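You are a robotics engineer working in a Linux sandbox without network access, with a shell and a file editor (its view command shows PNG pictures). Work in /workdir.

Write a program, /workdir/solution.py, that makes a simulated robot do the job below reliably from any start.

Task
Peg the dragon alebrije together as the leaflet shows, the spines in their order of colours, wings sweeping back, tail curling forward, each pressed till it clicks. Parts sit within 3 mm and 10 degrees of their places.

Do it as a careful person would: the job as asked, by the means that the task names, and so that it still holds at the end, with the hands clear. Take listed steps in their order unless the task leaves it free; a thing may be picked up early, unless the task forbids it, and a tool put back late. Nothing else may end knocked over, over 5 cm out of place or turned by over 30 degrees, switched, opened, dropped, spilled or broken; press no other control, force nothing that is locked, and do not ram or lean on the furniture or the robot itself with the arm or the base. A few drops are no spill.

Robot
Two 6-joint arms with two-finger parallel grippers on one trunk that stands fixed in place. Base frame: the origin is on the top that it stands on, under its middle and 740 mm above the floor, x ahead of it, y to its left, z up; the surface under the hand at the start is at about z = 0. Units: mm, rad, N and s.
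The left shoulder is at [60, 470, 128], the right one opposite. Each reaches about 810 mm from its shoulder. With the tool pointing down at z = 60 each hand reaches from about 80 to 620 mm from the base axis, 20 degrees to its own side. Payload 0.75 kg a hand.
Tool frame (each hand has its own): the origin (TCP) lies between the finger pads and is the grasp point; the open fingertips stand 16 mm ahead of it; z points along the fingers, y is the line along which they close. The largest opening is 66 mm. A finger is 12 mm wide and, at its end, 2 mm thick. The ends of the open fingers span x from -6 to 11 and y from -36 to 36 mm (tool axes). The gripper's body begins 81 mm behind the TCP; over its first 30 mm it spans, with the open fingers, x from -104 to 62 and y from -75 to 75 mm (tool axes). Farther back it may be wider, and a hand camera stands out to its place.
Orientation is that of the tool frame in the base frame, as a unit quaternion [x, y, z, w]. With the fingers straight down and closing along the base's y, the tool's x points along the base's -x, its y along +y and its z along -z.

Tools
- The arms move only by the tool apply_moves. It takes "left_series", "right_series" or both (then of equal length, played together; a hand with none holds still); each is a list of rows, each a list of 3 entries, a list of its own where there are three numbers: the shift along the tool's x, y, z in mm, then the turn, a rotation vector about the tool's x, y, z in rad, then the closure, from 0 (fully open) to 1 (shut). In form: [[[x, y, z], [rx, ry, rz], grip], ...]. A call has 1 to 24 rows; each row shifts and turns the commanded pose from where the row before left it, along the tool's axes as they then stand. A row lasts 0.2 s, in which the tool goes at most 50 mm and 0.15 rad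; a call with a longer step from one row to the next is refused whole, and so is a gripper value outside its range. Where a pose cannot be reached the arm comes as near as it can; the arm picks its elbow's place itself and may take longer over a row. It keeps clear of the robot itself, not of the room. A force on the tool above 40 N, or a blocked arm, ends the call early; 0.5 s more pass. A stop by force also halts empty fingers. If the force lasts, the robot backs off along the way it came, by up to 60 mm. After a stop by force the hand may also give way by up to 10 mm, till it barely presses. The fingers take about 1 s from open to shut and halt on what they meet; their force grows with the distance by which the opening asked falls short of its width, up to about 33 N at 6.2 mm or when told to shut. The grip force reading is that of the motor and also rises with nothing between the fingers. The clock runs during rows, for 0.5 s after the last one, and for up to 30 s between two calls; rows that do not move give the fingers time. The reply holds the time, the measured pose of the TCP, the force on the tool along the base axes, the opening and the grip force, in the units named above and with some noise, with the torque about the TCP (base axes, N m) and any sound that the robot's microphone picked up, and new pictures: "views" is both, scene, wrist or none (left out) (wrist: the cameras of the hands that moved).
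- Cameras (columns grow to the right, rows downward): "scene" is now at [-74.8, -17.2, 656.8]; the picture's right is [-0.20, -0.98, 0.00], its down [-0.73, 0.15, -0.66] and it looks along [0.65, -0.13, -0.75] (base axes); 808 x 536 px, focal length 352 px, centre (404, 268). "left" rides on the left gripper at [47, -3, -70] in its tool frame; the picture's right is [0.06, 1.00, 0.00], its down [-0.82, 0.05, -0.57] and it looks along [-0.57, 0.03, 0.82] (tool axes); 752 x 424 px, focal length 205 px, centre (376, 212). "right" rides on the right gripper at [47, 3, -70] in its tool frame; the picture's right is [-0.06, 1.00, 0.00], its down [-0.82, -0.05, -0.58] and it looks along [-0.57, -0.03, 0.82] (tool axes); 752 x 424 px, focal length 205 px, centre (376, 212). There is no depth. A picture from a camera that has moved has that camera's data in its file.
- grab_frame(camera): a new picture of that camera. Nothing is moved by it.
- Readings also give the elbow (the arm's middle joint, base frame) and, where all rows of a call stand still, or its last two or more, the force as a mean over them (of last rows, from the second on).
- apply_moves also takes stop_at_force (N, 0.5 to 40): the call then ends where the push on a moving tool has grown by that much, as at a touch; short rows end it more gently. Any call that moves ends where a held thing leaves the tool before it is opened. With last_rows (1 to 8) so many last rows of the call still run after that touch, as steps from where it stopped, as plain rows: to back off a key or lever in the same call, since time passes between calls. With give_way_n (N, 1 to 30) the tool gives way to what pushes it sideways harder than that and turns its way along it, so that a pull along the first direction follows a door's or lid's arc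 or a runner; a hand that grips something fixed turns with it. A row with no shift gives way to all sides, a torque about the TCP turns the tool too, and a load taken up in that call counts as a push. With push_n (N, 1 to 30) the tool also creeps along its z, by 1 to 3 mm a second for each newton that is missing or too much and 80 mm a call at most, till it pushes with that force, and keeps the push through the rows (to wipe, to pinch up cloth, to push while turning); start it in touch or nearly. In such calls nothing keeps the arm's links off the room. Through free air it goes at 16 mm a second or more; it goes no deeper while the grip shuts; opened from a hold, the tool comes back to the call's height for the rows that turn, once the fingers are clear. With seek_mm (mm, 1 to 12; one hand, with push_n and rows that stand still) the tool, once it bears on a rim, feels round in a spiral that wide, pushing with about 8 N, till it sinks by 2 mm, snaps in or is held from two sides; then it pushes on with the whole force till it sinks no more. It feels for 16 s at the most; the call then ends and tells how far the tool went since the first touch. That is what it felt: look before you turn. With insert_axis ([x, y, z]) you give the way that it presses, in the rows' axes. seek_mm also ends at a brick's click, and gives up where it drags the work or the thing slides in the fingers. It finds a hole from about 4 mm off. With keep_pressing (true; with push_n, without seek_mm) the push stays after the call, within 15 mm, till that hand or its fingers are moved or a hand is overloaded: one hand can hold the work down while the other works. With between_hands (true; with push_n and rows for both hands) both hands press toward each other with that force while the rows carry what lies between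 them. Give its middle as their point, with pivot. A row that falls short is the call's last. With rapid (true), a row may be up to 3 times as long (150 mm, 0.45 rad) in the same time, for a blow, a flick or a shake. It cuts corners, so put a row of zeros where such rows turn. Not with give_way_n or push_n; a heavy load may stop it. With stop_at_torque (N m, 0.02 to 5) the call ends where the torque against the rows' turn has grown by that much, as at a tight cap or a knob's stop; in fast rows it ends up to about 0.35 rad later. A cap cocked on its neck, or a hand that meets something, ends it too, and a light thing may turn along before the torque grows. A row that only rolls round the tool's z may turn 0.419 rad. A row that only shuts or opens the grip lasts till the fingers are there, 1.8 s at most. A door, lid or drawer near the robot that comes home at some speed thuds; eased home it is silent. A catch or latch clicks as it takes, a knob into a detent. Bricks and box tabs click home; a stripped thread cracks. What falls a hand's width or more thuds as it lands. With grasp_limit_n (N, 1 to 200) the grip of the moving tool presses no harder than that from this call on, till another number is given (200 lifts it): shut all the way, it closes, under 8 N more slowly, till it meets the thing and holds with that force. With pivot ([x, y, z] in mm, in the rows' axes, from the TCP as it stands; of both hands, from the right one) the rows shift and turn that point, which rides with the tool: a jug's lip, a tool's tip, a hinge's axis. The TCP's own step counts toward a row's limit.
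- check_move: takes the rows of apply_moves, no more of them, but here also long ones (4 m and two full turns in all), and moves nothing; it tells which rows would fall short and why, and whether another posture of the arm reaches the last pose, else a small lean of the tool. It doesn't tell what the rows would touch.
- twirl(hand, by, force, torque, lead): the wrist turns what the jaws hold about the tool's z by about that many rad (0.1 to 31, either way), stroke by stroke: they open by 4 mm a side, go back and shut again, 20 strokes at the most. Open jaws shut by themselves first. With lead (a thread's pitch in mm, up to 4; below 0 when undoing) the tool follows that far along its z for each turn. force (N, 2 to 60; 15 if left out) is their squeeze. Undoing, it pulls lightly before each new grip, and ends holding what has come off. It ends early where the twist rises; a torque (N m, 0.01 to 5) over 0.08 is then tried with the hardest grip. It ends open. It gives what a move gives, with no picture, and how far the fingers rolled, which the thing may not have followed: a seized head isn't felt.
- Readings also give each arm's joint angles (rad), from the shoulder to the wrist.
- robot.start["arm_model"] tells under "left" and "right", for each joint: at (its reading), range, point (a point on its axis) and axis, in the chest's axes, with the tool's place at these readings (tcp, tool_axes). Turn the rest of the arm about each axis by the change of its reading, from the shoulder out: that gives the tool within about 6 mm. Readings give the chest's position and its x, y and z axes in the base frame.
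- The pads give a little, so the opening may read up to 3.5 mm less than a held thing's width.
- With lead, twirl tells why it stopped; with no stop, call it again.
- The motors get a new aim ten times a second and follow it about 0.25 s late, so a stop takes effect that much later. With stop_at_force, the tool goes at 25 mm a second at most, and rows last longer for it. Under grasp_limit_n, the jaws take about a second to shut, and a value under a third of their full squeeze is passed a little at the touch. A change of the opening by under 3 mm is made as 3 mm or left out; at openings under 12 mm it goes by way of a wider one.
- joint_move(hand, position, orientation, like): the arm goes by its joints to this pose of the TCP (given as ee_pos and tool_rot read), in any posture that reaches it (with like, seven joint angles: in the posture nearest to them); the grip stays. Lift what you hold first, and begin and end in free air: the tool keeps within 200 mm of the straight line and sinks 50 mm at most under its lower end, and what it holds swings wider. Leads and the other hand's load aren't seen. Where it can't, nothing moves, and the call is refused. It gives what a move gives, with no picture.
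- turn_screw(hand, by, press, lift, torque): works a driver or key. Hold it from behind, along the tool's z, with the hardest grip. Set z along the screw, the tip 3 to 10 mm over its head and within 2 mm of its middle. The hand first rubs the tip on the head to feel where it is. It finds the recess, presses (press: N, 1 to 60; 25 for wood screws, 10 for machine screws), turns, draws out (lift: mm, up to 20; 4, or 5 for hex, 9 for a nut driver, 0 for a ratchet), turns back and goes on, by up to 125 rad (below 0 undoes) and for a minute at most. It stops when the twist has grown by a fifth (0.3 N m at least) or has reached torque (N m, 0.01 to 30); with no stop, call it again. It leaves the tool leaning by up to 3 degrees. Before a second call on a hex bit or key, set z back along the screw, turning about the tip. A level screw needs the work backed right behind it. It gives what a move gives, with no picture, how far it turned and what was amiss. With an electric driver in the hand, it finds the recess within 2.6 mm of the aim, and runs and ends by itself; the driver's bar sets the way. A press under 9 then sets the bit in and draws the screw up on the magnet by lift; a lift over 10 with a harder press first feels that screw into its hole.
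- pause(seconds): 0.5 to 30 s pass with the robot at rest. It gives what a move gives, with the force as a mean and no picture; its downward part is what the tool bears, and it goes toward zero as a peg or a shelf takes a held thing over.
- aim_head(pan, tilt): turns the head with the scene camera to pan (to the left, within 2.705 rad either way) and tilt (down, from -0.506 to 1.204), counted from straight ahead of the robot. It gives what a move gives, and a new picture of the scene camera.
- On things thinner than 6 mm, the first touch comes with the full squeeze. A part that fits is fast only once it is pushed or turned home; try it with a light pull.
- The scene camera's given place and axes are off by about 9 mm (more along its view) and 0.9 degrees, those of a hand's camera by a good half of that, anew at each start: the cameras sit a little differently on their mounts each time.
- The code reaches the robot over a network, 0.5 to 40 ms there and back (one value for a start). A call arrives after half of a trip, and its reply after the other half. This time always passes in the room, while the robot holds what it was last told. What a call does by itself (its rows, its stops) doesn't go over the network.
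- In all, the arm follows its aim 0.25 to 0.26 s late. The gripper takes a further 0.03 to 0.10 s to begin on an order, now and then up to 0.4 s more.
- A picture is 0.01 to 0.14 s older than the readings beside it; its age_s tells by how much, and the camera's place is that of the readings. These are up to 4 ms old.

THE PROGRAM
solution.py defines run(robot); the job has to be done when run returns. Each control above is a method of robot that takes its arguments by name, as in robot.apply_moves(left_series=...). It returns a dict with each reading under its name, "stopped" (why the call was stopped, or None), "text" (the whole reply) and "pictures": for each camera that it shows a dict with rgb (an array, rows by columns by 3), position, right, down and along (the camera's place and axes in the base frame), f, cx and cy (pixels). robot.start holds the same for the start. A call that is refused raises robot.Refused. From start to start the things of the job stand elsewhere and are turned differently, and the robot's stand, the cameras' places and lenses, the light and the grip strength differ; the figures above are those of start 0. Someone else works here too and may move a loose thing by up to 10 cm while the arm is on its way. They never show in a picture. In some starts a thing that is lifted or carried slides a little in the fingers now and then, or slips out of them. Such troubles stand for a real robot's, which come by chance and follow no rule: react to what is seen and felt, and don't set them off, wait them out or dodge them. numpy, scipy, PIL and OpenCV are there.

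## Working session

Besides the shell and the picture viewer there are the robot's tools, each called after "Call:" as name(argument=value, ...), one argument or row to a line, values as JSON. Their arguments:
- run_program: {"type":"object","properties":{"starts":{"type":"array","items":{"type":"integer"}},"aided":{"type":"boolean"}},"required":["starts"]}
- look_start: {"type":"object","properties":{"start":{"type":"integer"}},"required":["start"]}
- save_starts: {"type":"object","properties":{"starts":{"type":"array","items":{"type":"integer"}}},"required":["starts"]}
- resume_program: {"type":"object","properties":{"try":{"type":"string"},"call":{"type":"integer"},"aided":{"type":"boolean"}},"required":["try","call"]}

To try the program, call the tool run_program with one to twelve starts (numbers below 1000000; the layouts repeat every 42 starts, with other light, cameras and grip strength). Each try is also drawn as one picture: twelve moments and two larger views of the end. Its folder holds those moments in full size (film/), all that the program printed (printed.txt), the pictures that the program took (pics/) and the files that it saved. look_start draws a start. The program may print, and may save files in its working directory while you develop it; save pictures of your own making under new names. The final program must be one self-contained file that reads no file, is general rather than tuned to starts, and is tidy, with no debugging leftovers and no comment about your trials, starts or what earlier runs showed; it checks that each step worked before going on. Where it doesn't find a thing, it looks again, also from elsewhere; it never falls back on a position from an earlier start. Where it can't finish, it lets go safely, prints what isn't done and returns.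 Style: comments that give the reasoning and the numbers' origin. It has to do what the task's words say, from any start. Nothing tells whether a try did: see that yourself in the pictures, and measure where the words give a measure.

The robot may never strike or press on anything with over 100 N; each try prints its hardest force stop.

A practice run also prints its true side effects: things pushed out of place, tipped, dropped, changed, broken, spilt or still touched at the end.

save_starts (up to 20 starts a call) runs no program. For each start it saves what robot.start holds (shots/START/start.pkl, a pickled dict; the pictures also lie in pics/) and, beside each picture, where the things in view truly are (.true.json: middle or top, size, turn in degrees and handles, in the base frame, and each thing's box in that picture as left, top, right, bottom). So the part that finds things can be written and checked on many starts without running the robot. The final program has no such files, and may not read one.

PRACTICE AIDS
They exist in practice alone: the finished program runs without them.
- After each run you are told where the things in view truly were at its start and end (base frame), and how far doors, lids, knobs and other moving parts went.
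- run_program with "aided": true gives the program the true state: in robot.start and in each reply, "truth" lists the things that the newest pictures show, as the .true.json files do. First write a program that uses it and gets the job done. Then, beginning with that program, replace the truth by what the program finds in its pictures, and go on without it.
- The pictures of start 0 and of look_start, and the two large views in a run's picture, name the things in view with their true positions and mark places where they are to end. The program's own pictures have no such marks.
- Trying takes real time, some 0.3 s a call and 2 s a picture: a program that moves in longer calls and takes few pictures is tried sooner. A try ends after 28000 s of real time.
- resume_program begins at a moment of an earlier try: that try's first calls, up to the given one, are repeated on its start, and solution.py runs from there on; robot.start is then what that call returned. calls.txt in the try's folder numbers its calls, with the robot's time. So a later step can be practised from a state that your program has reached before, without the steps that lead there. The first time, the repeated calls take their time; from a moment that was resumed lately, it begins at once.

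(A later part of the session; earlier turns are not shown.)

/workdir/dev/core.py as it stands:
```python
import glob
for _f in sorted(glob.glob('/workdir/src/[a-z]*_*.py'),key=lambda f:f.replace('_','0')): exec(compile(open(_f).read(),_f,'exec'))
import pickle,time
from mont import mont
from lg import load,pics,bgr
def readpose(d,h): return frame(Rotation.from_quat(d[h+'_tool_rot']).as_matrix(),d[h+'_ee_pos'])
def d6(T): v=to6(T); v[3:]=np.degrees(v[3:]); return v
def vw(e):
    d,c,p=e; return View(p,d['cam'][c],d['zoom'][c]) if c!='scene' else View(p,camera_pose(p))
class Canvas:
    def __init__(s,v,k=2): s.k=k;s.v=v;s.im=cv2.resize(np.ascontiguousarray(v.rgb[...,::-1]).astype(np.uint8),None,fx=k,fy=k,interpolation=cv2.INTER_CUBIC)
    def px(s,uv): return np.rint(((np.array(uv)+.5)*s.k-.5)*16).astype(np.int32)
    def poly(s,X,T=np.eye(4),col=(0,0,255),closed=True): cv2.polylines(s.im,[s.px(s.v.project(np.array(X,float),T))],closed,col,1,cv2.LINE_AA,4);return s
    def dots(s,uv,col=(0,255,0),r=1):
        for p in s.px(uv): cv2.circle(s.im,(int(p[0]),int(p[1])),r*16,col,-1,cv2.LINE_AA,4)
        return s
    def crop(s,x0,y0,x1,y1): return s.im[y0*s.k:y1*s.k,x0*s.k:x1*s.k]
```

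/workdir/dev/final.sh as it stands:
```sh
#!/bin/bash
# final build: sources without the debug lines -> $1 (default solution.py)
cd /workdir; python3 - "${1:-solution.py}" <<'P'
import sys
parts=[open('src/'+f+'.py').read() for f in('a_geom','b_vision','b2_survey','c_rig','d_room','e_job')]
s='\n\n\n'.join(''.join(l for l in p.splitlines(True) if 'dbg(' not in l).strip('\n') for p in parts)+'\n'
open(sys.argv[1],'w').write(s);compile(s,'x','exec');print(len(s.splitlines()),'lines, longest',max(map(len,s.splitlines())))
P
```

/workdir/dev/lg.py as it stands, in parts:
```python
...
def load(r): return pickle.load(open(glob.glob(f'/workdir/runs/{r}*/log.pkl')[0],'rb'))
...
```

View /workdir/tmp/m.png

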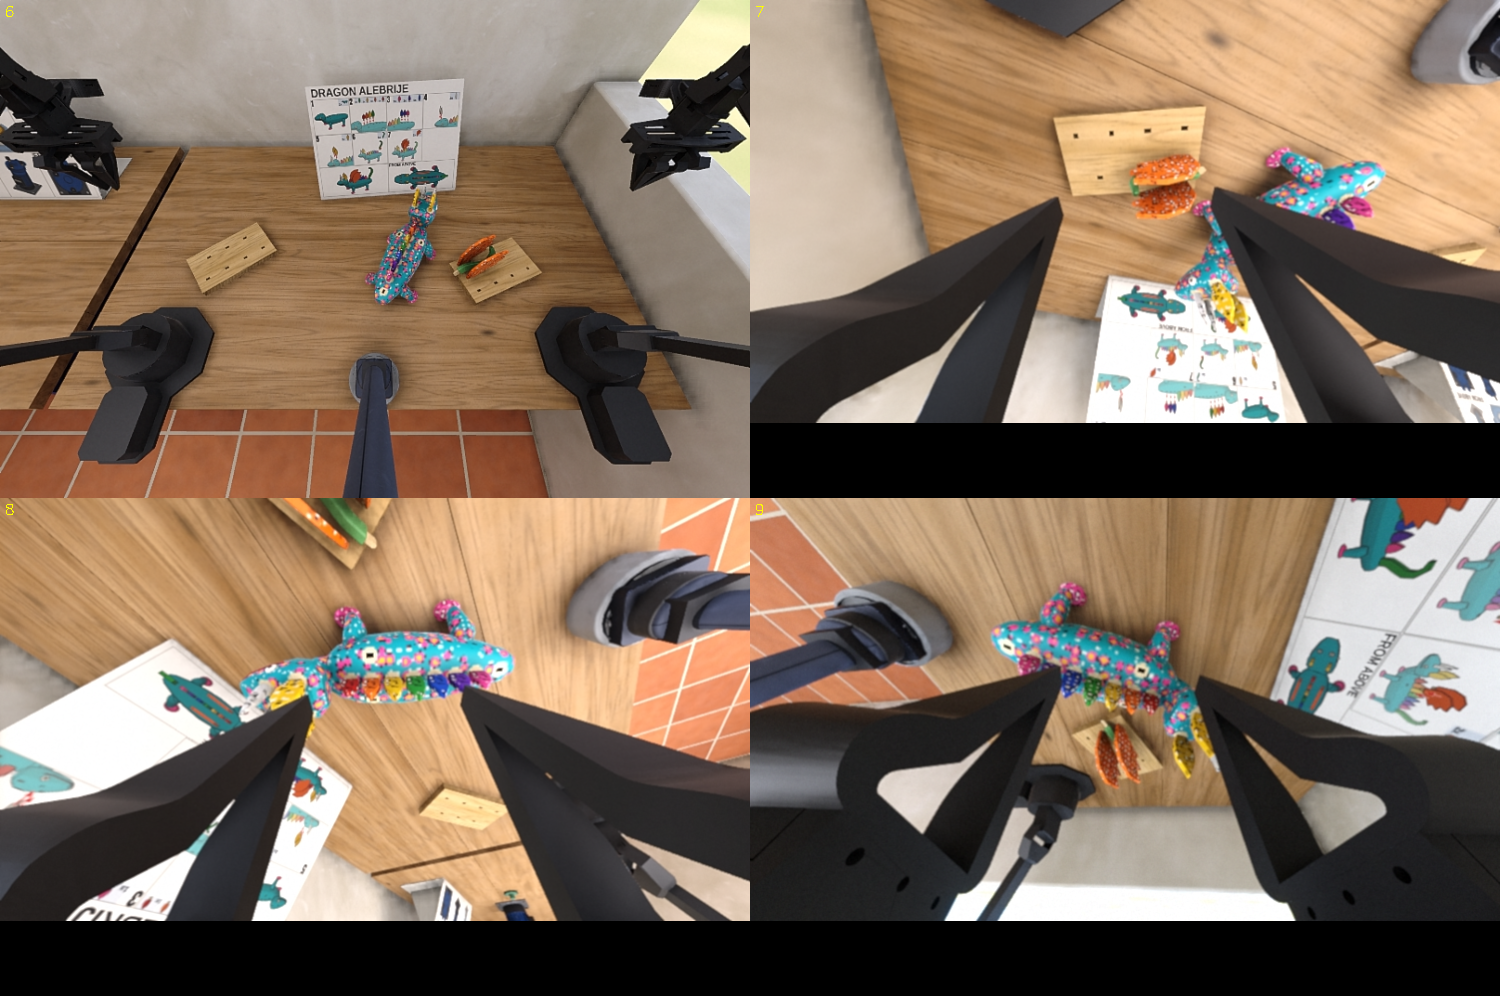

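```bash
cd /workdir && bash dev/final.sh && grep -c "dbg" solution.py; grep -n -i -E "trial|start [0-9]|run [0-9]|truth|_LOG|open\(" solution.py | head; cp solution.py tmp/solution_102.py; rm -rf tmp/src_102; cp -r src tmp/src_102; sed -n 1,40p solution.py
```

```text
2255 lines, longest 120
0
"""Pegs the dragon alebrije together in the leaflet's order: seven spines, horns, ears, tail, wings.

The head camera finds the dragon, the two drying boards and the leaflet. The arms' readings are
millimetres and degrees off, so every hand picture also feeds a filter that learns these errors.
Each part is drawn from its board, set into its slot by sight and feel, and pressed until the
microphone hears its click. Where a slot is out of reach, the dragon is first slid nearer.
A part that has swung in the fingers or fallen is taken by its peg and handed over into a proper grip.
"""
import cv2
import numpy as np
from scipy import ndimage
from scipy.optimize import linear_sum_assignment, minimize
from scipy.spatial.transform import Rotation

# ---------------------------------------------------------------------------
# Frames: 4 x 4 matrices, in mm and rad.
# ---------------------------------------------------------------------------


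def frame(axes=np.eye(3), origin=(0, 0, 0)):
    T = np.eye(4)
    T[:3, :3], T[:3, 3] = axes, origin
    return T


def shift(x=0.0, y=0.0, z=0.0):
    return frame(origin=(x, y, z))


def turn(x=0.0, y=0.0, z=0.0):
    return frame(Rotation.from_rotvec([x, y, z]).as_matrix())


def from6(v):
    return shift(*v[:3]) @ turn(*v[3:6])


def to6(T):
    return np.r_[T[:3, 3], Rotation.from_matrix(T[:3, :3]).as_rotvec()]
```

Call:
run_program(
  starts=[1075,1076,1077,1078,1079,1080,1081,1082,1083,1084,1085,1086],
)

```text
start 1075: the program ran to its end; ended at 862 s after 594 calls; force stops 0; side effects: none; picture: runs/102_start1075/film.png
truly, at the start (base frame, mm): dragon body middle [282.0, 15.0, 62.0], turned 154.0 degrees; red spine middle [260.0, 338.0, 28.0], turned -80.0 degrees; orange spine middle [205.0, 303.0, 31.0], turned -80.0 degrees; yellow spine middle [277.0, 240.0, 34.0], turned -80.0 degrees; green spine middle [222.0, 205.0, 35.0], turned -80.0 degrees; blue spine middle [197.0, 353.0, 34.0], turned -80.0 degrees; purple spine middle [269.0, 289.0, 31.0], turned -80.0 degrees; pink spine middle [214.0, 254.0, 28.0], turned -80.0 degrees; white horn middle [236.0, -290.0, 34.0], turned -116.0 degrees; yellow ear middle [279.0, -200.0, 39.0], turned -116.0 degrees; orange wing middle [301.0, -246.0, 56.0], turned -116.0 degrees; white horn middle [214.0, -335.0, 34.0], turned -116.0 degrees; yellow ear middle [257.0, -245.0, 39.0], turned -116.0 degrees; orange wing middle [337.0, -264.0, 56.0], turned -116.0 degrees; green tail middle [276.0, -356.0, 63.0], turned -116.0 degrees; wing drying board middle [278.0, -283.0, 9.0], turned -116.0 degrees
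truly, at the end (base frame, mm): dragon body middle [311.0, -60.0, 62.0], turned 148.0 degrees; red spine middle [342.0, -80.0, 96.0], turned 148.0 degrees; orange spine middle [322.0, -67.0, 101.0], turned 148.0 degrees; yellow spine middle [301.0, -54.0, 104.0], turned 148.0 degrees; green spine middle [280.0, -40.0, 105.0], turned 148.0 degrees; blue spine middle [260.0, -27.0, 103.0], turned 148.0 degrees; purple spine middle [239.0, -14.0, 99.0], turned 148.0 degrees; pink spine middle [218.0, -1.0, 94.0], turned 148.0 degrees; white horn middle [406.0, -136.0, 137.0], turned 154.0 degrees; yellow ear middle [372.0, -122.0, 145.0], turned 147.0 degrees; orange wing middle [312.0, -26.0, 125.0], turned 148.0 degrees; white horn middle [420.0, -113.0, 137.0], turned 150.0 degrees; yellow ear middle [394.0, -89.0, 145.0], turned 147.0 degrees; orange wing middle [281.0, -75.0, 125.0], turned 148.0 degrees; green tail middle [180.0, 23.0, 124.0], turned 148.0 degrees; wing drying board middle [282.0, -277.0, 9.0], turned -116.0 degrees
All parts have clicked home.

start 1076: the program ran to its end; ended at 930 s after 634 calls; force stops 0; side effects: none; picture: runs/102_start1076/film.png
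truly, at the start (base frame, mm): dragon body middle [274.0, -23.0, 62.0], turned -109.0 degrees; red spine middle [273.0, 402.0, 28.0], turned -78.0 degrees; orange spine middle [220.0, 365.0, 31.0], turned -78.0 degrees; yellow spine middle [294.0, 304.0, 34.0], turned -78.0 degrees; green spine middle [241.0, 267.0, 35.0], turned -78.0 degrees; blue spine middle [209.0, 414.0, 34.0], turned -78.0 degrees; purple spine middle [284.0, 353.0, 31.0], turned -78.0 degrees; pink spine middle [230.0, 316.0, 28.0], turned -78.0 degrees; white horn middle [197.0, -379.0, 34.0], turned -73.0 degrees; yellow ear middle [168.0, -284.0, 39.0], turned -73.0 degrees; orange wing middle [215.0, -303.0, 56.0], turned -73.0 degrees; white horn middle [212.0, -427.0, 34.0], turned -73.0 degrees; yellow ear middle [182.0, -331.0, 39.0], turned -73.0 degrees; orange wing middle [253.0, -291.0, 56.0], turned -73.0 degrees; green tail middle [272.0, -400.0, 63.0], turned -73.0 degrees; leaflet middle [627.0, -90.0, 133.0], turned -87.0 degrees
truly, at the end (base frame, mm): dragon body middle [262.0, -59.0, 62.0], turned 168.0 degrees; red spine middle [299.0, -67.0, 96.0], turned 168.0 degrees; orange spine middle [275.0, -62.0, 101.0], turned 168.0 degrees; yellow spine middle [251.0, -57.0, 104.0], turned 168.0 degrees; green spine middle [227.0, -52.0, 105.0], turned 168.0 degrees; blue spine middle [203.0, -47.0, 103.0], turned 168.0 degrees; purple spine middle [179.0, -42.0, 99.0], turned 168.0 degrees; pink spine middle [155.0, -37.0, 94.0], turned 168.0 degrees; white horn middle [378.0, -97.0, 137.0], turned 171.0 degrees; yellow ear middle [341.0, -96.0, 145.0], turned 168.0 degrees; orange wing middle [252.0, -27.0, 125.0], turned 168.0 degrees; white horn middle [384.0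, -70.0, 137.0], turned 169.0 degrees; yellow ear middle [350.0, -57.0, 145.0], turned 168.0 degrees; orange wing middle [240.0, -84.0, 125.0], turned 168.0 degrees; green tail middle [110.0, -27.0, 124.0], turned 169.0 degrees; spine drying board middle [283.0, 334.0, 9.0], turned -78.0 degrees
All parts have clicked home.

start 1077: the program ran to its end; ended at 1046 s after 754 calls; force stops 0; side effects: none; picture: runs/102_start1077/film.png
truly, at the start (base frame, mm): dragon body middle [280.0, -50.0, 62.0], turned -102.0 degrees; red spine middle [300.0, 339.0, 28.0], turned -118.0 degrees; orange spine middle [235.0, 344.0, 31.0], turned -118.0 degrees; yellow spine middle [253.0, 250.0, 34.0], turned -118.0 degrees; green spine middle [189.0, 256.0, 35.0], turned -118.0 degrees; blue spine middle [259.0, 389.0, 34.0], turned -118.0 degrees; purple spine middle [277.0, 294.0, 31.0], turned -118.0 degrees; pink spine middle [212.0, 300.0, 28.0], turned -118.0 degrees; white horn middle [302.0, -434.0, 34.0], turned -58.0 degrees; yellow ear middle [249.0, -349.0, 39.0], turned -58.0 degrees; orange wing middle [300.0, -355.0, 56.0], turned -58.0 degrees; white horn middle [329.0, -476.0, 34.0], turned -58.0 degrees; yellow ear middle [276.0, -391.0, 39.0], turned -58.0 degrees; orange wing middle [334.0, -334.0, 56.0], turned -58.0 degrees; green tail middle [380.0, -435.0, 63.0], turned -58.0 degrees; wing drying board middle [319.0, -394.0, 9.0], turned -58.0 degrees
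truly, at the end (base frame, mm): dragon body middle [237.0, -60.0, 62.0], turned -178.0 degrees; red spine middle [275.0, -58.0, 96.0], turned -178.0 degrees; orange spine middle [250.0, -59.0, 101.0], turned -178.0 degrees; yellow spine middle [226.0, -60.0, 104.0], turned -177.0 degrees; green spine middle [201.0, -61.0, 105.0], turned -178.0 degrees; blue spine middle [177.0, -62.0, 103.0], turned -178.0 degrees; purple spine middle [152.0, -63.0, 99.0], turned -178.0 degrees; pink spine middle [128.0, -64.0, 94.0], turned -178.0 degrees; white horn middle [359.0, -68.0, 137.0], turned -174.0 degrees; yellow ear middle [324.0, -76.0, 145.0], turned -178.0 degrees; orange wing middle [220.0, -31.0, 125.0], turned -178.0 degrees; white horn middle [358.0, -41.0, 137.0], turned -129.0 degrees; yellow ear middle [322.0, -36.0, 145.0], turned -178.0 degrees; orange wing middle [222.0, -89.0, 125.0], turned -178.0 degrees; green tail middle [83.0, -66.0, 124.0], turned -177.0 degrees; wing drying board middle [324.0, -390.0, 9.0], turned -58.0 degrees
tail: the tail has shifted in the fingers
All parts have clicked home.

start 1078: the program ran to its end; ended at 818 s after 571 calls; force stops 0; side effects: none; picture: runs/102_start1078/film.png
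truly, at the start (base frame, mm): dragon body middle [280.0, -55.0, 62.0], turned 136.0 degrees; red spine middle [371.0, 329.0, 28.0], turned -123.0 degrees; orange spine middle [307.0, 340.0, 31.0], turned -123.0 degrees; yellow spine middle [317.0, 245.0, 34.0], turned -123.0 degrees; green spine middle [253.0, 256.0, 35.0], turned -123.0 degrees; blue spine middle [334.0, 382.0, 34.0], turned -123.0 degrees; purple spine middle [344.0, 287.0, 31.0], turned -123.0 degrees; pink spine middle [280.0, 298.0, 28.0], turned -123.0 degrees; white horn middle [213.0, -439.0, 34.0], turned -65.0 degrees; yellow ear middle [170.0, -349.0, 39.0], turned -65.0 degrees; orange wing middle [220.0, -361.0, 56.0], turned -65.0 degrees; white horn middle [234.0, -484.0, 34.0], turned -65.0 degrees; yellow ear middle [192.0, -394.0, 39.0], turned -65.0 degrees; orange wing middle [257.0, -344.0, 56.0], turned -65.0 degrees; green tail middle [289.0, -450.0, 63.0], turned -65.0 degrees; wing drying board middle [234.0, -402.0, 9.0], turned -65.0 degrees
truly, at the end (base frame, mm): dragon body middle [232.0, -52.0, 62.0], turned 141.0 degrees; red spine middle [261.0, -76.0, 96.0], turned 141.0 degrees; orange spine middle [242.0, -60.0, 101.0], turned 141.0 degrees; yellow spine middle [223.0, -45.0, 104.0], turned 141.0 degrees; green spine middle [204.0, -29.0, 105.0], turned 141.0 degrees; blue spine middle [185.0, -14.0, 103.0], turned 141.0 degrees; purple spine middle [166.0, 1.0, 99.0], turned 141.0 degrees; pink spine middle [147.0, 17.0, 94.0], turned 141.0 degrees; white horn middle [318.0, -139.0, 137.0], turned 147.0 degrees; yellow ear middle [286.0, -121.0, 145.0], turned 141.0 degrees; orange wing middle [238.0, -19.0, 125.0], turned 141.0 degrees; white horn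 middle [335.0, -118.0, 137.0], turned 140.0 degrees; yellow ear middle [311.0, -90.0, 145.0], turned 141.0 degrees; orange wing middle [201.0, -64.0, 125.0], turned 141.0 degrees; green tail middle [112.0, 45.0, 124.0], turned 142.0 degrees; wing drying board middle [248.0, -398.0, 9.0], turned -64.0 degrees
All parts have clicked home.

start 1079: the program ran to its end; ended at 925 s after 596 calls; force stops 0; side effects: none; picture: runs/102_start1079/film.png
truly, at the start (base frame, mm): dragon body middle [223.0, -2.0, 62.0], turned 128.0 degrees; red spine middle [246.0, 369.0, 28.0], turned -61.0 degrees; orange spine middle [206.0, 318.0, 31.0], turned -61.0 degrees; yellow spine middle [295.0, 282.0, 34.0], turned -61.0 degrees; green spine middle [255.0, 231.0, 35.0], turned -61.0 degrees; blue spine middle [181.0, 361.0, 34.0], turned -61.0 degrees; purple spine middle [271.0, 326.0, 31.0], turned -61.0 degrees; pink spine middle [231.0, 274.0, 28.0], turned -61.0 degrees; white horn middle [248.0, -379.0, 34.0], turned -92.0 degrees; yellow ear middle [250.0, -279.0, 39.0], turned -92.0 degrees; orange wing middle [290.0, -312.0, 56.0], turned -92.0 degrees; white horn middle [246.0, -429.0, 34.0], turned -92.0 degrees; yellow ear middle [249.0, -329.0, 39.0], turned -92.0 degrees; orange wing middle [329.0, -313.0, 56.0], turned -92.0 degrees; green tail middle [312.0, -423.0, 63.0], turned -92.0 degrees; spine drying board middle [245.0, 311.0, 9.0], turned -61.0 degrees
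truly, at the end (base frame, mm): dragon body middle [250.0, -44.0, 62.0], turned 146.0 degrees; red spine middle [281.0, -65.0, 96.0], turned 146.0 degrees; orange spine middle [261.0, -51.0, 101.0], turned 145.0 degrees; yellow spine middle [241.0, -37.0, 104.0], turned 145.0 degrees; green spine middle [220.0, -23.0, 105.0], turned 146.0 degrees; blue spine middle [200.0, -9.0, 103.0], turned 145.0 degrees; purple spine middle [180.0, 5.0, 99.0], turned 145.0 degrees; pink spine middle [160.0, 18.0, 94.0], turned 145.0 degrees; white horn middle [343.0, -123.0, 137.0], turned 152.0 degrees; yellow ear middle [309.0, -108.0, 145.0], turned 146.0 degrees; orange wing middle [253.0, -10.0, 125.0], turned 146.0 degrees; white horn middle [358.0, -101.0, 137.0], turned 147.0 degrees; yellow ear middle [332.0, -75.0, 145.0], turned 146.0 degrees; orange wing middle [220.0, -58.0, 125.0], turned 146.0 degrees; green tail middle [122.0, 44.0, 124.0], turned 146.0 degrees; wing drying board middle [287.0, -351.0, 9.0], turned -91.0 degrees
All parts have clicked home.

start 1080: the program ran to its end; ended at 1034 s after 692 calls; force stops 0; side effects: none; picture: runs/102_start1080/film.png
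truly, at the start (base frame, mm): dragon body middle [252.0, -58.0, 62.0], turned -87.0 degrees; red spine middle [233.0, 361.0, 28.0], turned -67.0 degrees; orange spine middle [188.0, 315.0, 31.0], turned -67.0 degrees; yellow spine middle [272.0, 269.0, 34.0], turned -67.0 degrees; green spine middle [227.0, 223.0, 35.0], turned -67.0 degrees; blue spine middle [168.0, 361.0, 34.0], turned -67.0 degrees; purple spine middle [253.0, 315.0, 31.0], turned -67.0 degrees; pink spine middle [207.0, 269.0, 28.0], turned -67.0 degrees; white horn middle [265.0, -386.0, 34.0], turned -102.0 degrees; yellow ear middle [286.0, -288.0, 39.0], turned -102.0 degrees; orange wing middle [318.0, -328.0, 56.0], turned -102.0 degrees; white horn middle [254.0, -435.0, 34.0], turned -102.0 degrees; yellow ear middle [275.0, -337.0, 39.0], turned -102.0 degrees; orange wing middle [357.0, -337.0, 56.0], turned -102.0 degrees; green tail middle [320.0, -441.0, 63.0], turned -102.0 degrees; leaflet middle [485.0, 9.0, 133.0], turned -98.0 degrees
truly, at the end (base frame, mm): dragon body middle [118.0, -119.0, 62.0], turned 61.0 degrees; red spine middle [100.0, -152.0, 96.0], turned 61.0 degrees; orange spine middle [112.0, -131.0, 101.0], turned 61.0 degrees; yellow spine middle [124.0, -109.0, 104.0], turned 61.0 degrees; green spine middle [135.0, -88.0, 105.0], turned 62.0 degrees; blue spine middle [147.0, -66.0, 103.0], turned 61.0 degrees; purple spine middle [159.0, -45.0, 99.0], turned 61.0 degrees; pink spine middle [171.0, -23.0, 94.0], turned 61.0 degrees; white horn middle [48.0, -219.0, 137.0], turned 61.0 degrees; yellow ear middle [60.0, -185.0, 145.0], turned 61.0 degrees; orange wing middle [152.0, -119.0, 125.0], turned 61.0 degrees; white horn middle [72.0, -232.0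, 137.0], turned 61.0 degrees; yellow ear middle [95.0, -204.0, 145.0], turned 61.0 degrees; orange wing middle [101.0, -91.0, 125.0], turned 61.0 degrees; green tail middle [193.0, 17.0, 124.0], turned 61.0 degrees; wing drying board middle [302.0, -366.0, 9.0], turned -101.0 degrees
All parts have clicked home.

start 1081: the program ran to its end; ended at 809 s after 571 calls; force stops 0; side effects: none; picture: runs/102_start1081/film.png
truly, at the start (base frame, mm): dragon body middle [236.0, -104.0, 62.0], turned 50.0 degrees; red spine middle [458.0, 277.0, 28.0], turned -115.0 degrees; orange spine middle [393.0, 280.0, 31.0], turned -115.0 degrees; yellow spine middle [416.0, 187.0, 34.0], turned -115.0 degrees; green spine middle [351.0, 189.0, 35.0], turned -115.0 degrees; blue spine middle [414.0, 325.0, 34.0], turned -115.0 degrees; purple spine middle [437.0, 232.0, 31.0], turned -115.0 degrees; pink spine middle [372.0, 235.0, 28.0], turned -115.0 degrees; white horn middle [279.0, -431.0, 34.0], turned -98.0 degrees; yellow ear middle [293.0, -332.0, 39.0], turned -98.0 degrees; orange wing middle [328.0, -369.0, 56.0], turned -98.0 degrees; white horn middle [272.0, -480.0, 34.0], turned -98.0 degrees; yellow ear middle [286.0, -381.0, 39.0], turned -98.0 degrees; orange wing middle [368.0, -375.0, 56.0], turned -98.0 degrees; green tail middle [337.0, -482.0, 63.0], turned -98.0 degrees; wing drying board middle [317.0, -411.0, 9.0], turned -98.0 degrees
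truly, at the end (base frame, mm): dragon body middle [134.0, -113.0, 62.0], turned 54.0 degrees; red spine middle [112.0, -143.0, 96.0], turned 54.0 degrees; orange spine middle [127.0, -123.0, 101.0], turned 54.0 degrees; yellow spine middle [141.0, -104.0, 104.0], turned 54.0 degrees; green spine middle [155.0, -84.0, 105.0], turned 54.0 degrees; blue spine middle [170.0, -64.0, 103.0], turned 54.0 degrees; purple spine middle [184.0, -44.0, 99.0], turned 54.0 degrees; pink spine middle [198.0, -24.0, 94.0], turned 54.0 degrees; white horn middle [52.0, -204.0, 137.0], turned 52.0 degrees; yellow ear middle [68.0, -171.0, 145.0], turned 54.0 degrees; orange wing middle [167.0, -116.0, 125.0], turned 54.0 degrees; white horn middle [74.0, -219.0, 137.0], turned 54.0 degrees; yellow ear middle [100.0, -194.0, 145.0], turned 54.0 degrees; orange wing middle [120.0, -83.0, 125.0], turned 54.0 degrees; green tail middle [225.0, 13.0, 124.0], turned 53.0 degrees; wing drying board middle [317.0, -409.0, 9.0], turned -97.0 degrees
All parts have clicked home.

start 1082: the program ran to its end; ended at 843 s after 591 calls; force stops 0; side effects: none; picture: runs/102_start1082/film.png
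truly, at the start (base frame, mm): dragon body middle [324.0, -4.0, 62.0], turned -117.0 degrees; red spine middle [310.0, 429.0, 28.0], turned -62.0 degrees; orange spine middle [268.0, 378.0, 31.0], turned -62.0 degrees; yellow spine middle [357.0, 340.0, 34.0], turned -62.0 degrees; green spine middle [315.0, 290.0, 35.0], turned -62.0 degrees; blue spine middle [245.0, 423.0, 34.0], turned -62.0 degrees; purple spine middle [333.0, 384.0, 31.0], turned -62.0 degrees; pink spine middle [292.0, 334.0, 28.0], turned -62.0 degrees; white horn middle [429.0, -380.0, 34.0], turned -58.0 degrees; yellow ear middle [376.0, -295.0, 39.0], turned -58.0 degrees; orange wing middle [427.0, -301.0, 56.0], turned -58.0 degrees; white horn middle [455.0, -423.0, 34.0], turned -58.0 degrees; yellow ear middle [402.0, -338.0, 39.0], turned -58.0 degrees; orange wing middle [461.0, -280.0, 56.0], turned -58.0 degrees; green tail middle [506.0, -382.0, 63.0], turned -58.0 degrees; spine drying board middle [307.0, 370.0, 9.0], turned -62.0 degrees
truly, at the end (base frame, mm): dragon body middle [244.0, -65.0, 62.0], turned -176.0 degrees; red spine middle [282.0, -62.0, 96.0], turned -176.0 degrees; orange spine middle [257.0, -64.0, 101.0], turned -176.0 degrees; yellow spine middle [233.0, -66.0, 104.0], turned -176.0 degrees; green spine middle [208.0, -67.0, 105.0], turned -176.0 degrees; blue spine middle [184.0, -69.0, 103.0], turned -176.0 degrees; purple spine middle [160.0, -71.0, 99.0], turned -176.0 degrees; pink spine middle [135.0, -72.0, 94.0], turned -176.0 degrees; white horn middle [367.0, -70.0, 137.0], turned -175.0 degrees; yellow ear middle [331.0, -79.0, 145.0], turned -176.0 degrees; orange wing middle [226.0, -37.0, 125.0], turned -176.0 degrees; white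 horn middle [365.0, -43.0, 137.0], turned -173.0 degrees; yellow ear middle [328.0, -39.0, 145.0], turned -176.0 degrees; orange wing middle [230.0, -95.0, 125.0], turned -176.0 degrees; green tail middle [90.0, -75.0, 124.0], turned -176.0 degrees; spine drying board middle [311.0, 369.0, 9.0], turned -62.0 degrees
All parts have clicked home.

start 1083: the program ran to its end; ended at 805 s after 553 calls; force stops 0; side effects: none; picture: runs/102_start1083/film.png
truly, at the start (base frame, mm): dragon body middle [203.0, -15.0, 62.0], turned 66.0 degrees; red spine middle [382.0, 375.0, 28.0], turned -114.0 degrees; orange spine middle [317.0, 376.0, 31.0], turned -114.0 degrees; yellow spine middle [341.0, 283.0, 34.0], turned -114.0 degrees; green spine middle [276.0, 284.0, 35.0], turned -114.0 degrees; blue spine middle [337.0, 421.0, 34.0], turned -114.0 degrees; purple spine middle [362.0, 329.0, 31.0], turned -114.0 degrees; pink spine middle [297.0, 330.0, 28.0], turned -114.0 degrees; white horn middle [197.0, -360.0, 34.0], turned -67.0 degrees; yellow ear middle [159.0, -268.0, 39.0], turned -67.0 degrees; orange wing middle [208.0, -282.0, 56.0], turned -67.0 degrees; white horn middle [217.0, -406.0, 34.0], turned -67.0 degrees; yellow ear middle [178.0, -314.0, 39.0], turned -67.0 degrees; orange wing middle [245.0, -267.0, 56.0], turned -67.0 degrees; green tail middle [274.0, -374.0, 63.0], turned -67.0 degrees; wing drying board middle [220.0, -324.0, 9.0], turned -67.0 degrees
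truly, at the end (base frame, mm): dragon body middle [160.0, -106.0, 62.0], turned 42.0 degrees; red spine middle [132.0, -131.0, 96.0], turned 41.0 degrees; orange spine middle [150.0, -114.0, 101.0], turned 41.0 degrees; yellow spine middle [168.0, -98.0, 104.0], turned 41.0 degrees; green spine middle [187.0, -82.0, 105.0], turned 42.0 degrees; blue spine middle [205.0, -66.0, 103.0], turned 42.0 degrees; purple spine middle [223.0, -49.0, 99.0], turned 42.0 degrees; pink spine middle [242.0, -33.0, 94.0], turned 42.0 degrees; white horn middle [60.0, -176.0, 137.0], turned 41.0 degrees; yellow ear middle [82.0, -148.0, 145.0], turned 42.0 degrees; orange wing middle [191.0, -117.0, 125.0], turned 42.0 degrees; white horn middle [78.0, -197.0, 137.0], turned 49.0 degrees; yellow ear middle [109.0, -178.0, 145.0], turned 42.0 degrees; orange wing middle [153.0, -73.0, 125.0], turned 41.0 degrees; green tail middle [276.0, -3.0, 124.0], turned 41.0 degrees; spine drying board middle [341.0, 338.0, 9.0], turned -114.0 degrees
All parts have clicked home.

start 1084: the program ran to its end; ended at 972 s after 642 calls; force stops 0; side effects: none; picture: runs/102_start1084/film.png
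truly, at the start (base frame, mm): dragon body middle [249.0, 49.0, 62.0], turned -129.0 degrees; red spine middle [313.0, 409.0, 28.0], turned -88.0 degrees; orange spine middle [255.0, 382.0, 31.0], turned -88.0 degrees; yellow spine middle [318.0, 310.0, 34.0], turned -88.0 degrees; green spine middle [259.0, 282.0, 35.0], turned -88.0 degrees; blue spine middle [252.0, 432.0, 34.0], turned -88.0 degrees; purple spine middle [316.0, 360.0, 31.0], turned -88.0 degrees; pink spine middle [257.0, 332.0, 28.0], turned -88.0 degrees; white horn middle [292.0, -344.0, 34.0], turned -79.0 degrees; yellow ear middle [272.0, -246.0, 39.0], turned -79.0 degrees; orange wing middle [318.0, -270.0, 56.0], turned -79.0 degrees; white horn middle [301.0, -393.0, 34.0], turned -79.0 degrees; yellow ear middle [282.0, -295.0, 39.0], turned -79.0 degrees; orange wing middle [357.0, -262.0, 56.0], turned -79.0 degrees; green tail middle [364.0, -373.0, 63.0], turned -79.0 degrees; spine drying board middle [286.0, 358.0, 9.0], turned -88.0 degrees
truly, at the end (base frame, mm): dragon body middle [236.0, -54.0, 62.0], turned 146.0 degrees; red spine middle [267.0, -75.0, 96.0], turned 146.0 degrees; orange spine middle [247.0, -61.0, 101.0], turned 146.0 degrees; yellow spine middle [226.0, -47.0, 104.0], turned 146.0 degrees; green spine middle [206.0, -34.0, 105.0], turned 146.0 degrees; blue spine middle [185.0, -20.0, 103.0], turned 146.0 degrees; purple spine middle [165.0, -7.0, 99.0], turned 146.0 degrees; pink spine middle [145.0, 7.0, 94.0], turned 146.0 degrees; white horn middle [329.0, -133.0, 137.0], turned 145.0 degrees; yellow ear middle [296.0, -118.0, 145.0], turned 146.0 degrees; orange wing middle [238.0, -21.0, 125.0], turned 146.0 degrees; white horn middle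 [344.0, -110.0, 137.0], turned 147.0 degrees; yellow ear middle [318.0, -85.0, 145.0], turned 146.0 degrees; orange wing middle [206.0, -69.0, 125.0], turned 146.0 degrees; green tail middle [107.0, 32.0, 124.0], turned 146.0 degrees; spine drying board middle [287.0, 358.0, 9.0], turned -87.0 degrees
All parts have clicked home.

start 1085: the program ran to its end; ended at 881 s after 614 calls; force stops 0; side effects: none; picture: runs/102_start1085/film.png
truly, at the start (base frame, mm): dragon body middle [251.0, 52.0, 62.0], turned -47.0 degrees; red spine middle [344.0, 408.0, 28.0], turned -68.0 degrees; orange spine middle [297.0, 363.0, 31.0], turned -68.0 degrees; yellow spine middle [381.0, 315.0, 34.0], turned -68.0 degrees; green spine middle [334.0, 270.0, 35.0], turned -68.0 degrees; blue spine middle [279.0, 409.0, 34.0], turned -68.0 degrees; purple spine middle [362.0, 362.0, 31.0], turned -68.0 degrees; pink spine middle [316.0, 316.0, 28.0], turned -68.0 degrees; white horn middle [240.0, -310.0, 34.0], turned -99.0 degrees; yellow ear middle [256.0, -211.0, 39.0], turned -99.0 degrees; orange wing middle [290.0, -249.0, 56.0], turned -99.0 degrees; white horn middle [232.0, -359.0, 34.0], turned -99.0 degrees; yellow ear middle [248.0, -261.0, 39.0], turned -99.0 degrees; orange wing middle [330.0, -256.0, 56.0], turned -99.0 degrees; green tail middle [297.0, -362.0, 63.0], turned -99.0 degrees; spine drying board middle [334.0, 350.0, 9.0], turned -68.0 degrees
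truly, at the end (base frame, mm): dragon body middle [131.0, -76.0, 62.0], turned 52.0 degrees; red spine middle [108.0, -105.0, 96.0], turned 52.0 degrees; orange spine middle [123.0, -86.0, 101.0], turned 52.0 degrees; yellow spine middle [138.0, -67.0, 104.0], turned 52.0 degrees; green spine middle [153.0, -47.0, 105.0], turned 52.0 degrees; blue spine middle [168.0, -28.0, 103.0], turned 52.0 degrees; purple spine middle [183.0, -9.0, 99.0], turned 52.0 degrees; pink spine middle [198.0, 10.0, 94.0], turned 52.0 degrees; white horn middle [45.0, -163.0, 137.0], turned 51.0 degrees; yellow ear middle [62.0, -131.0, 145.0], turned 52.0 degrees; orange wing middle [164.0, -81.0, 125.0], turned 52.0 degrees; white horn middle [67.0, -180.0, 137.0], turned 56.0 degrees; yellow ear middle [94.0, -155.0, 145.0], turned 52.0 degrees; orange wing middle [118.0, -45.0, 125.0], turned 52.0 degrees; green tail middle [226.0, 46.0, 124.0], turned 52.0 degrees; spine drying board middle [338.0, 349.0, 9.0], turned -68.0 degrees
All parts have clicked home.

start 1086: the program ran to its end; ended at 1063 s after 677 calls; force stops 0; side effects: none; picture: runs/102_start1086/film.png
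truly, at the start (base frame, mm): dragon body middle [239.0, -75.0, 62.0], turned -4.0 degrees; red spine middle [504.0, 242.0, 28.0], turned -120.0 degrees; orange spine middle [439.0, 251.0, 31.0], turned -120.0 degrees; yellow spine middle [453.0, 156.0, 34.0], turned -120.0 degrees; green spine middle [389.0, 164.0, 35.0], turned -120.0 degrees; blue spine middle [465.0, 294.0, 34.0], turned -120.0 degrees; purple spine middle [478.0, 199.0, 31.0], turned -120.0 degrees; pink spine middle [414.0, 207.0, 28.0], turned -120.0 degrees; white horn middle [270.0, -496.0, 34.0], turned -76.0 degrees; yellow ear middle [246.0, -399.0, 39.0], turned -76.0 degrees; orange wing middle [292.0, -420.0, 56.0], turned -76.0 degrees; white horn middle [282.0, -544.0, 34.0], turned -76.0 degrees; yellow ear middle [258.0, -447.0, 39.0], turned -76.0 degrees; orange wing middle [331.0, -411.0, 56.0], turned -76.0 degrees; green tail middle [343.0, -521.0, 63.0], turned -76.0 degrees; wing drying board middle [298.0, -463.0, 9.0], turned -76.0 degrees
truly, at the end (base frame, mm): dragon body middle [297.0, -69.0, 62.0], turned 137.0 degrees; red spine middle [325.0, -95.0, 96.0], turned 137.0 degrees; orange spine middle [307.0, -78.0, 101.0], turned 137.0 degrees; yellow spine middle [289.0, -61.0, 104.0], turned 137.0 degrees; green spine middle [271.0, -45.0, 105.0], turned 137.0 degrees; blue spine middle [253.0, -28.0, 103.0], turned 137.0 degrees; purple spine middle [235.0, -11.0, 99.0], turned 137.0 degrees; pink spine middle [218.0, 6.0, 94.0], turned 137.0 degrees; white horn middle [376.0, -162.0, 137.0], turned 147.0 degrees; yellow ear middle [346.0, -142.0, 145.0], turned 137.0 degrees; orange wing middle [305.0, -37.0, 125.0], turned 137.0 degrees; white horn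 middle [395.0, -143.0, 137.0], turned 140.0 degrees; yellow ear middle [373.0, -113.0, 145.0], turned 137.0 degrees; orange wing middle [265.0, -79.0, 125.0], turned 137.0 degrees; green tail middle [185.0, 37.0, 124.0], turned 137.0 degrees; wing drying board middle [305.0, -460.0, 9.0], turned -77.0 degrees
wing: the wing has shifted in the fingers
wing: something is in the right hand's way
All parts have clicked home.
```

```bash
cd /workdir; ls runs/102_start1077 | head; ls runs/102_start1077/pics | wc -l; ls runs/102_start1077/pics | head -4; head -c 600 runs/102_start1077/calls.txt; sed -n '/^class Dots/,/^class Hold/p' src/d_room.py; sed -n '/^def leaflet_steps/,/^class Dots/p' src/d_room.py
```

```text
calls.txt
film
film.png
pics
printed.txt
solution.py
258
000_left.json
000_left.png
000_right.json
000_right.png
1 3.6 s apply_moves
2 6.3 s apply_moves
3 7.4 s aim_head
4 12.6 s apply_moves
5 15.1 s apply_moves
6 18.3 s apply_moves
7 19.5 s apply_moves
8 24.1 s apply_moves
9 25.6 s apply_moves
10 30.6 s apply_moves
11 32.0 s apply_moves
12 37.0 s apply_moves
13 40.5 s apply_moves
14 45.8 s apply_moves
15 48.6 s apply_moves
16 51.2 s apply_moves
17 52.4 s apply_moves
18 56.9 s apply_moves
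19 58.2 s apply_moves
20 63.0 s apply_moves
21 64.8 s apply_moves
22 70.0 s apply_moves
23 75.3 s apply_moves
24 77.2 s aim_head
25 81.1 s apply_moves
26 84.8 s apply_moves
27 87.1 s apply_moves
28 87.9 s joint_move
29 class Dots:
    """The dark dots on a horn, as its hand sees them. Being round, it shows by nothing else how it is turned."""
    STEP = 0.025  # rad round the horn, about half a pixel

    def __init__(self, view, pose):
        self.middle = self.unrolled(view, pose)[15:-15, 32:-32]

    def unrolled(self, view, pose):
        z, angle = np.meshgrid(np.arange(0, 34, 0.4), np.pi + self.STEP * np.arange(-50, 51), indexing="ij")
        radius = np.interp(z, (0, 15, 32), (6.7, 6.3, 4.3))
        points = np.stack([radius * np.cos(angle), radius * np.sin(angle), z], -1)
        tone = np.log(view.sample(view.project(points, pose)).sum(2) + 30)
        return cv2.morphologyEx(tone, cv2.MORPH_BLACKHAT, np.ones((15, 1)))

    def spin(self, view, pose):
        """How far the horn is turned about its own axis from a pose; 0 where the dots are not made out."""
        score = cv2.matchTemplate(self.unrolled(view, pose), self.middle, cv2.TM_CCOEFF_NORMED)
        dbg('  dots', score.max(), np.unravel_index(score.argmax(), score.shape))
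        return self.STEP * (score.max(0).argmax() - 32) * (score.max() > 0.45)


class Hold:
def leaflet_steps():
    """The parts in the leaflet's order. Outlines and sockets are measured from hand pictures."""
    def both_sides(half):
        return [(-x, z) for x, z in half] + half[::-1]

    def either_way(x, z, pitch=0.0):
        return (x, z, 0, pitch), (x, z, np.pi, pitch)

    def spine(height):
        return both_sides([(8.5, 0), (10.5, 0.3 * height), (7.5, 0.65 * height), (0.1, height)])

    parts = [Part(f"{colour} spine", colour, "left", SPINE_SOCKETS[k], k, spine(h), 8, either_way(0, 23), 24, (0, h))
             for k, (colour, h) in enumerate(zip(HUES, (34, 40, 45, 47, 45, 40, 34)))]
    # The horns stand only 27 mm apart, so the fingers close along the body, with the other horn between them.
    parts += [Part("horn", "white", "right", socket, slot, both_sides([(7, 0), (6.5, 15), (4.3, 32), (1.2, 46)]),
                   12, [(0, 24, 0, 0)], 26, (0, 46), yaw=np.pi / 2)
              for socket, slot in (((25, -35), 8), ((75, -35), 7))]
    # Ears, tail and wings are taken high, so that the fingers' wide roots, the palm and the camera stay over all tips.
    parts += [Part("ear", "yellow", "right", socket, slot, both_sides([(7, 0), (12.5, 19), (11.5, 36), (0.1, 55)]),
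                   7, either_way(0, 40), 15, (0, 56)) for socket, slot in (((-25, -35), 9), ((-75, -35), 10))]
    tail = [(-8, 0), (-6, 28), (19, 65), (19, 80), (10, 92), (5, 102),
            (12, 105), (22, 99), (36, 82), (36, 57), (10, 18), (8, 0)]
    tail_grips = (7, 38, 0, 0.05), (7, 38, np.pi, -0.15)  # from behind, the camera has to lean away from the curl
    parts.append(Part("tail", "green", "right", (50, 30), 11, tail, 12, tail_grips, 24, (12, 104), lean=0.052))
    wing = [(-11, 0), (-14, 44), (0, 73), (30, 89), (66, 85), (57, 65), (72, 60), (55, 44), (64, 34), (33, 19), (10, 0)]
    parts += [Part("wing", "orange", "right", socket, slot, wing, 7, either_way(0, 38, 0.05), 17, (7, 82), lean=0.07)
              for socket, slot in (((-75, 45), 13), ((-75, 5), 12))]
    return parts


class Dots:
```

```bash
cd /workdir && grep -h -A1 "SPUN" runs/0[5-9]*/dbg.txt | grep -E "SPUN|turned" | cut -c1-90 | awk '{$1="";$2="";print}' | tr '\n' ';' | head -c 5000; echo; cat dev/hs3.py | head -40
```

```text
  SPUN 0;  SPUN -3;  SPUN -19;  SPUN 16;  SPUN 0;  SPUN 0;  SPUN 0;  SPUN 0;  SPUN 1;  SPUN 0;  SPUN 0;  SPUN 0;  SPUN 0;  SPUN 0;  SPUN 0;  SPUN 0;  SPUN 0;  SPUN 1;  SPUN 0;  SPUN 0;  SPUN 0;  SPUN 0;  SPUN 0;  SPUN 0;  SPUN 0;  SPUN 0;  SPUN -23;  SPUN -21;  SPUN -19 6 5 [-14];  SPUN 3 0 0 [2];  SPUN -14 4 3 [-18];  SPUN -4 1 1 [-9];  SPUN -4 1 1 [-1];  SPUN -3 0 0 [1];  SPUN -6 1 1 [-2];  SPUN 0 0 0 [-1];  SPUN -11 4 4 [-10];  SPUN -14 4 4 [-10];  SPUN -13 4 4 [-7];  SPUN -14 4 4 [-11];  SPUN 13 4 4 [12];  SPUN -4 1 1 [-1];  SPUN -4 1 1 [-2];  SPUN -9 3 3 [-7];  SPUN -16 5 5 [-11];  SPUN -17 6 6 [-11];  SPUN -21 7 7 [-15];  SPUN -6 1 1 [-5];  SPUN -14 4 4 [-10];  SPUN -7 2 2 [-8];  SPUN -4 1 1 [-1];  SPUN 0 0 0 [0];  SPUN -1 0 0 [-1];  SPUN 0 0 0 [1];  SPUN -3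 0 0 [2];  SPUN 0 0 0 [0];  SPUN -3 0 0 [1];  SPUN -1 0 0 [0];  SPUN -11 4 4 [-7];  SPUN -9 3 3 [-6];  SPUN -1 0 0 [0];  SPUN -1 0 0 [0];  SPUN 1 0 0 [1];  SPUN 2 0 0 [2];  SPUN -3 1 1 [-1];  SPUN 18 6 6 [24];  SPUN -1 0 0 [-2];  SPUN -10 3 3 [-8];  SPUN -11 4 4 [-7];  SPUN -2 0 0 [2];  SPUN -6 1 1 [-4];  SPUN -2 0 0 [0];  SPUN 15 5 5 [21];  SPUN 1 0 0 [2];  SPUN -2 0 0 [0];  SPUN -15 5 5 [-15];  SPUN -3 1 1 [1];  SPUN -2 0 0 [2];  SPUN -1 0 0 [1];  SPUN 0 0 0 [2];  SPUN 2 0 0 [1];  SPUN -3 1 1 [-1];  SPUN 16 5 2 [24];  SPUN -31 10 10 [19];  SPUN -22 7 7 [-21];  SPUN 0 [32];  SPUN -6 [-3];  turned from 0.0 7.3 [ 6.5 7.1 -0.3];  SPUN -8 [-9];  turned from 0.0 7.3 [ 5.8 7.2 -0.5];  SPUN -1 [1];  SPUN 1 [0];  SPUN -6 [-8];  turned from 0.0 8.1 [3.9 5.9 0.8];  SPUN -1 [1];  SPUN -5 [0];  turned from 0.0 6.7 [5.8 9.4 1.3];  SPUN -14 [-14];  turned from 0.0 8.1 [10. 14.9 2.7];  SPUN -6 [-1];  turned from 0.0 7.2 [0.7 2.7 7.4];  SPUN 15 [21];  turned from 0.0 8.0 [ 0. -1.5 4.2];
from core import *
import sys,os
def eps(run):
    cache=f'/workdir/runs/{run}/ep_spin.pkl'
    if os.path.exists(cache): return pickle.load(open(cache,'rb'))
    E=[];cur=None
    for d in pickle.load(open(f'/workdir/runs/{run}/log.pkl','rb')):
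        if not 9.5<d.get('right_grip_width',0)<13: cur=None;continue
        if 'right' not in d['pictures'] or not d.get('truth'): continue
        T=d['tool']['right'];hs=[t for t in d['truth'] if 'horn' in t['name'] and np.linalg.norm(t['centre']-T[:3,3])<16]
        if not hs: continue
        rel=np.degrees(wrap(np.radians(hs[0]['yaw'])-yaw_of(T@DOWN)+np.pi/2))
        if cur is None: cur=[];E.append(cur)
        cur.append(dict(p=d['pictures']['right'],pose=inv(T)@d['cam']['right'],zoom=d['zoom']['right'],rel=rel))
    pickle.dump(E,open(cache,'wb'));return E
def V(k): return View({**k['p'],'rgb':cv2.imdecode(k['p']['rgb'],1)},k['pose'],k['zoom'])
part=leaflet_steps()[7];A=[];ims=[]
for g in sys.argv[1:]:
  for f in sorted(glob.glob(f'/workdir/runs/{g}')):
    run=f.split('/')[-1]
    for e in eps(run):
        h=Hold(part,inv(part.grasps[0]),V(e[0]));o=[];show=False
        for k in e[1:]:
            v=V(k);h.follow(v);s=np.degrees(h.spin(v));t=k['rel']-e[0]['rel'];A.append((t,s,h.score));o.append(f"{t:.0f}>{s:.0f}q{h.score:.2f}z{h.at[0]-15}")
            if abs(t)>5 or abs(t-s)>3.5 or h.score<.65: show=True
        if show: print(run,*o[:7]);ims+=[np.uint8(np.clip(255-i*400,0,255))[...,None].repeat(3,2) for i in h.ims]
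A=np.array(A);print(len(A),'err sd',np.std(A[:,1]-A[:,0]),'mean',np.mean(A[:,1]-A[:,0]),'score',np.percentile(A[:,2],[0,5,50]))
mont(ims[:24],8,200,'/workdir/tmp/m.png',list(range(24)))
```

```bash
cd /workdir && cat runs/102_start1077/pics/120_right.json 2>/dev/null | head -c 400; echo; python3 - <<'P'
import json,glob,numpy as np
for f in sorted(glob.glob('runs/102_start1077/pics/*_right.json')):
    d=json.load(open(f))
    n=int(f.split('/')[-1][:3])
    if 90<n: print(n,np.round(d.get('position',[0,0,0])).astype(int).tolist(),end='; ')
P
grep -n "SLOTS =" -A6 src/*.py | head -12
```

```text
347 [74, -180, 214]; 361 [56, -64, 229]; 373 [259, -456, 232]; 375 [261, -455, 146]; 380 [262, -457, 108]; 383 [266, -454, 190]; 385 [364, -14, 270]; 387 [363, -15, 231]; 412 [360, -17, 278]; 417 [360, -17, 240]; 429 [289, -498, 233]; 431 [291, -498, 147]; 435 [291, -497, 108]; 438 [296, -497, 189]; 439 [355, 8, 281]; 441 [360, 11, 230]; 459 [359, 7, 280]; 465 [358, 8, 240]; 478 [299, -429, 232]; 480 [300, -430, 162]; 483 [300, -431, 124]; 487 [302, -430, 204]; 488 [281, -34, 305]; 490 [282, -32, 257]; 511 [277, -41, 286]; 529 [275, -389, 232]; 531 [274, -390, 163]; 534 [272, -390, 123]; 537 [275, -387, 205]; 538 [281, -75, 306]; 540 [282, -74, 254]; 567 [407, -478, 221]; 569 [408, -477, 152]; 577 [408, -477, 112]; 581 [410, -474, 192]; 583 [108, -68, 253]; 585 [41, -70, 218]; 596 [42, -68, 218]; 603 [42, -68, 216]; 623 [42, -68, 218]; 634 [43, -69, 222]; 647 [49, -67, 224]; 654 [46, -70, 219]; 666 [48, -67, 219]; 706 [193, -111, 350]; 710 [108, -67, 254]; 712 [40, -69, 212]; 732 [308, -274, 218]; 734 [308, -275, 168]; 739 [307, -276, 131]; 743 [306, -271, 210]; 745 [297, -91, 265]; 747 [297, -94, 227]; 764 [272, -295, 219]; 766 [272, -296, 170]; 769 [274, -296, 131]; 773 [274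, -290, 210]; 775 [296, -31, 251]; 777 [296, -32, 213]; 792 [296, -32, 228]; src/b_vision.py:269:SLOTS = np.array([[-38 + 24.5 * k, 0, z] for k, z in enumerate([84.6, 87.2, 87.8, 87.7, 86.8, 85.0, 82.4])]
src/b_vision.py-270-                 + [[-122, -13.5, 118.9], [-122, 13.5, 118.9], [-86, -20, 122.4], [-86, 20, 122.4],
src/b_vision.py-271-                    [140, 0, 77.7], [-13.5, -29, 83.7], [-13.5, 29, 83.7]])
src/b_vision.py-272-# Cross sections: x, half width, height of the ridge. The neck lies between -69 and -58.
src/b_vision.py-273-SECTIONS = np.array([
src/b_vision.py-274-    [-160, 12, 104.3], [-143, 21, 111.7], [-122, 29, 119.6], [-90, 33, 124.2], [-76, 32, 122.8],
src/b_vision.py-275-    [-69, 28, 120.9], [-58, 24, 81.8], [-38, 34, 85.0], [-12, 41, 87.5], [25, 43.5, 88.0],
```

```bash
cd /workdir && python3 - <<'P'
import cv2,numpy as np
ims=[]
for n in (380,383,385,387,417,435,438,439,441,465):
    im=cv2.imread(f'runs/102_start1077/pics/{n}_right.png')[150:330,310:440]
    im=cv2.resize(im,None,fx=2.3,fy=2.3,interpolation=cv2.INTER_CUBIC);cv2.putText(im,str(n),(4,18),0,.6,(0,255,255),2);ims.append(im)
cv2.imwrite('tmp/m.png',np.vstack([np.hstack(ims[:5]),np.hstack(ims[5:])]))
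P
cat runs/102_start1077/pics/465_right.json | head -c 500; sed -n '395,440p' runs/102_start1077/calls.txt | tr '\n' ';'
```

```text
{"position": [358.2, 7.9, 240.4], "right": [0.999, 0.0213, -0.0387], "down": [0.0396, -0.8203, 0.5706], "along": [-0.0196, -0.5716, -0.8203], "f": 204.6, "cx": 376.0, "cy": 212.0, "age_s": 0.019}395 587.3 s joint_move;396 588.1 s joint_move;397 588.9 s joint_move;398 589.7 s joint_move;399 590.6 s joint_move;400 591.4 s joint_move;401 592.2 s joint_move;402 593.0 s joint_move;403 593.8 s joint_move;404 594.5 s joint_move;405 595.3 s joint_move;406 596.0 s joint_move;407 597.4 s apply_moves;408 598.1 s joint_move;409 599.0 s joint_move;410 600.3 s apply_moves;411 601.4 s apply_moves;412 602.4 s apply_moves;413 604.0 s joint_move;414 604.8 s joint_move;415 605.6 s joint_move;416 606.5 s joint_move;417 607.8 s apply_moves;418 609.0 s joint_move;419 610.7 s apply_moves;420 612.4 s apply_moves;421 614.2 s apply_moves;422 615.9 s apply_moves;423 616.8 s joint_move;424 618.1 s apply_moves;425 618.9 s joint_move;426 619.7 s joint_move;427 620.9 s apply_moves;428 622.3 s apply_moves;429 627.7 s apply_moves;430 629.4 s apply_moves;431 631.3 s apply_moves;432 632.0 s apply_moves;433 632.9 s joint_move;434 633.8 s joint_move;435 634.9 s apply_moves;436 635.7 s joint_move;437 636.5 s joint_move;438 638.0 s apply_moves;439 643.3 s apply_moves;440 644.9 s apply_moves;
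```

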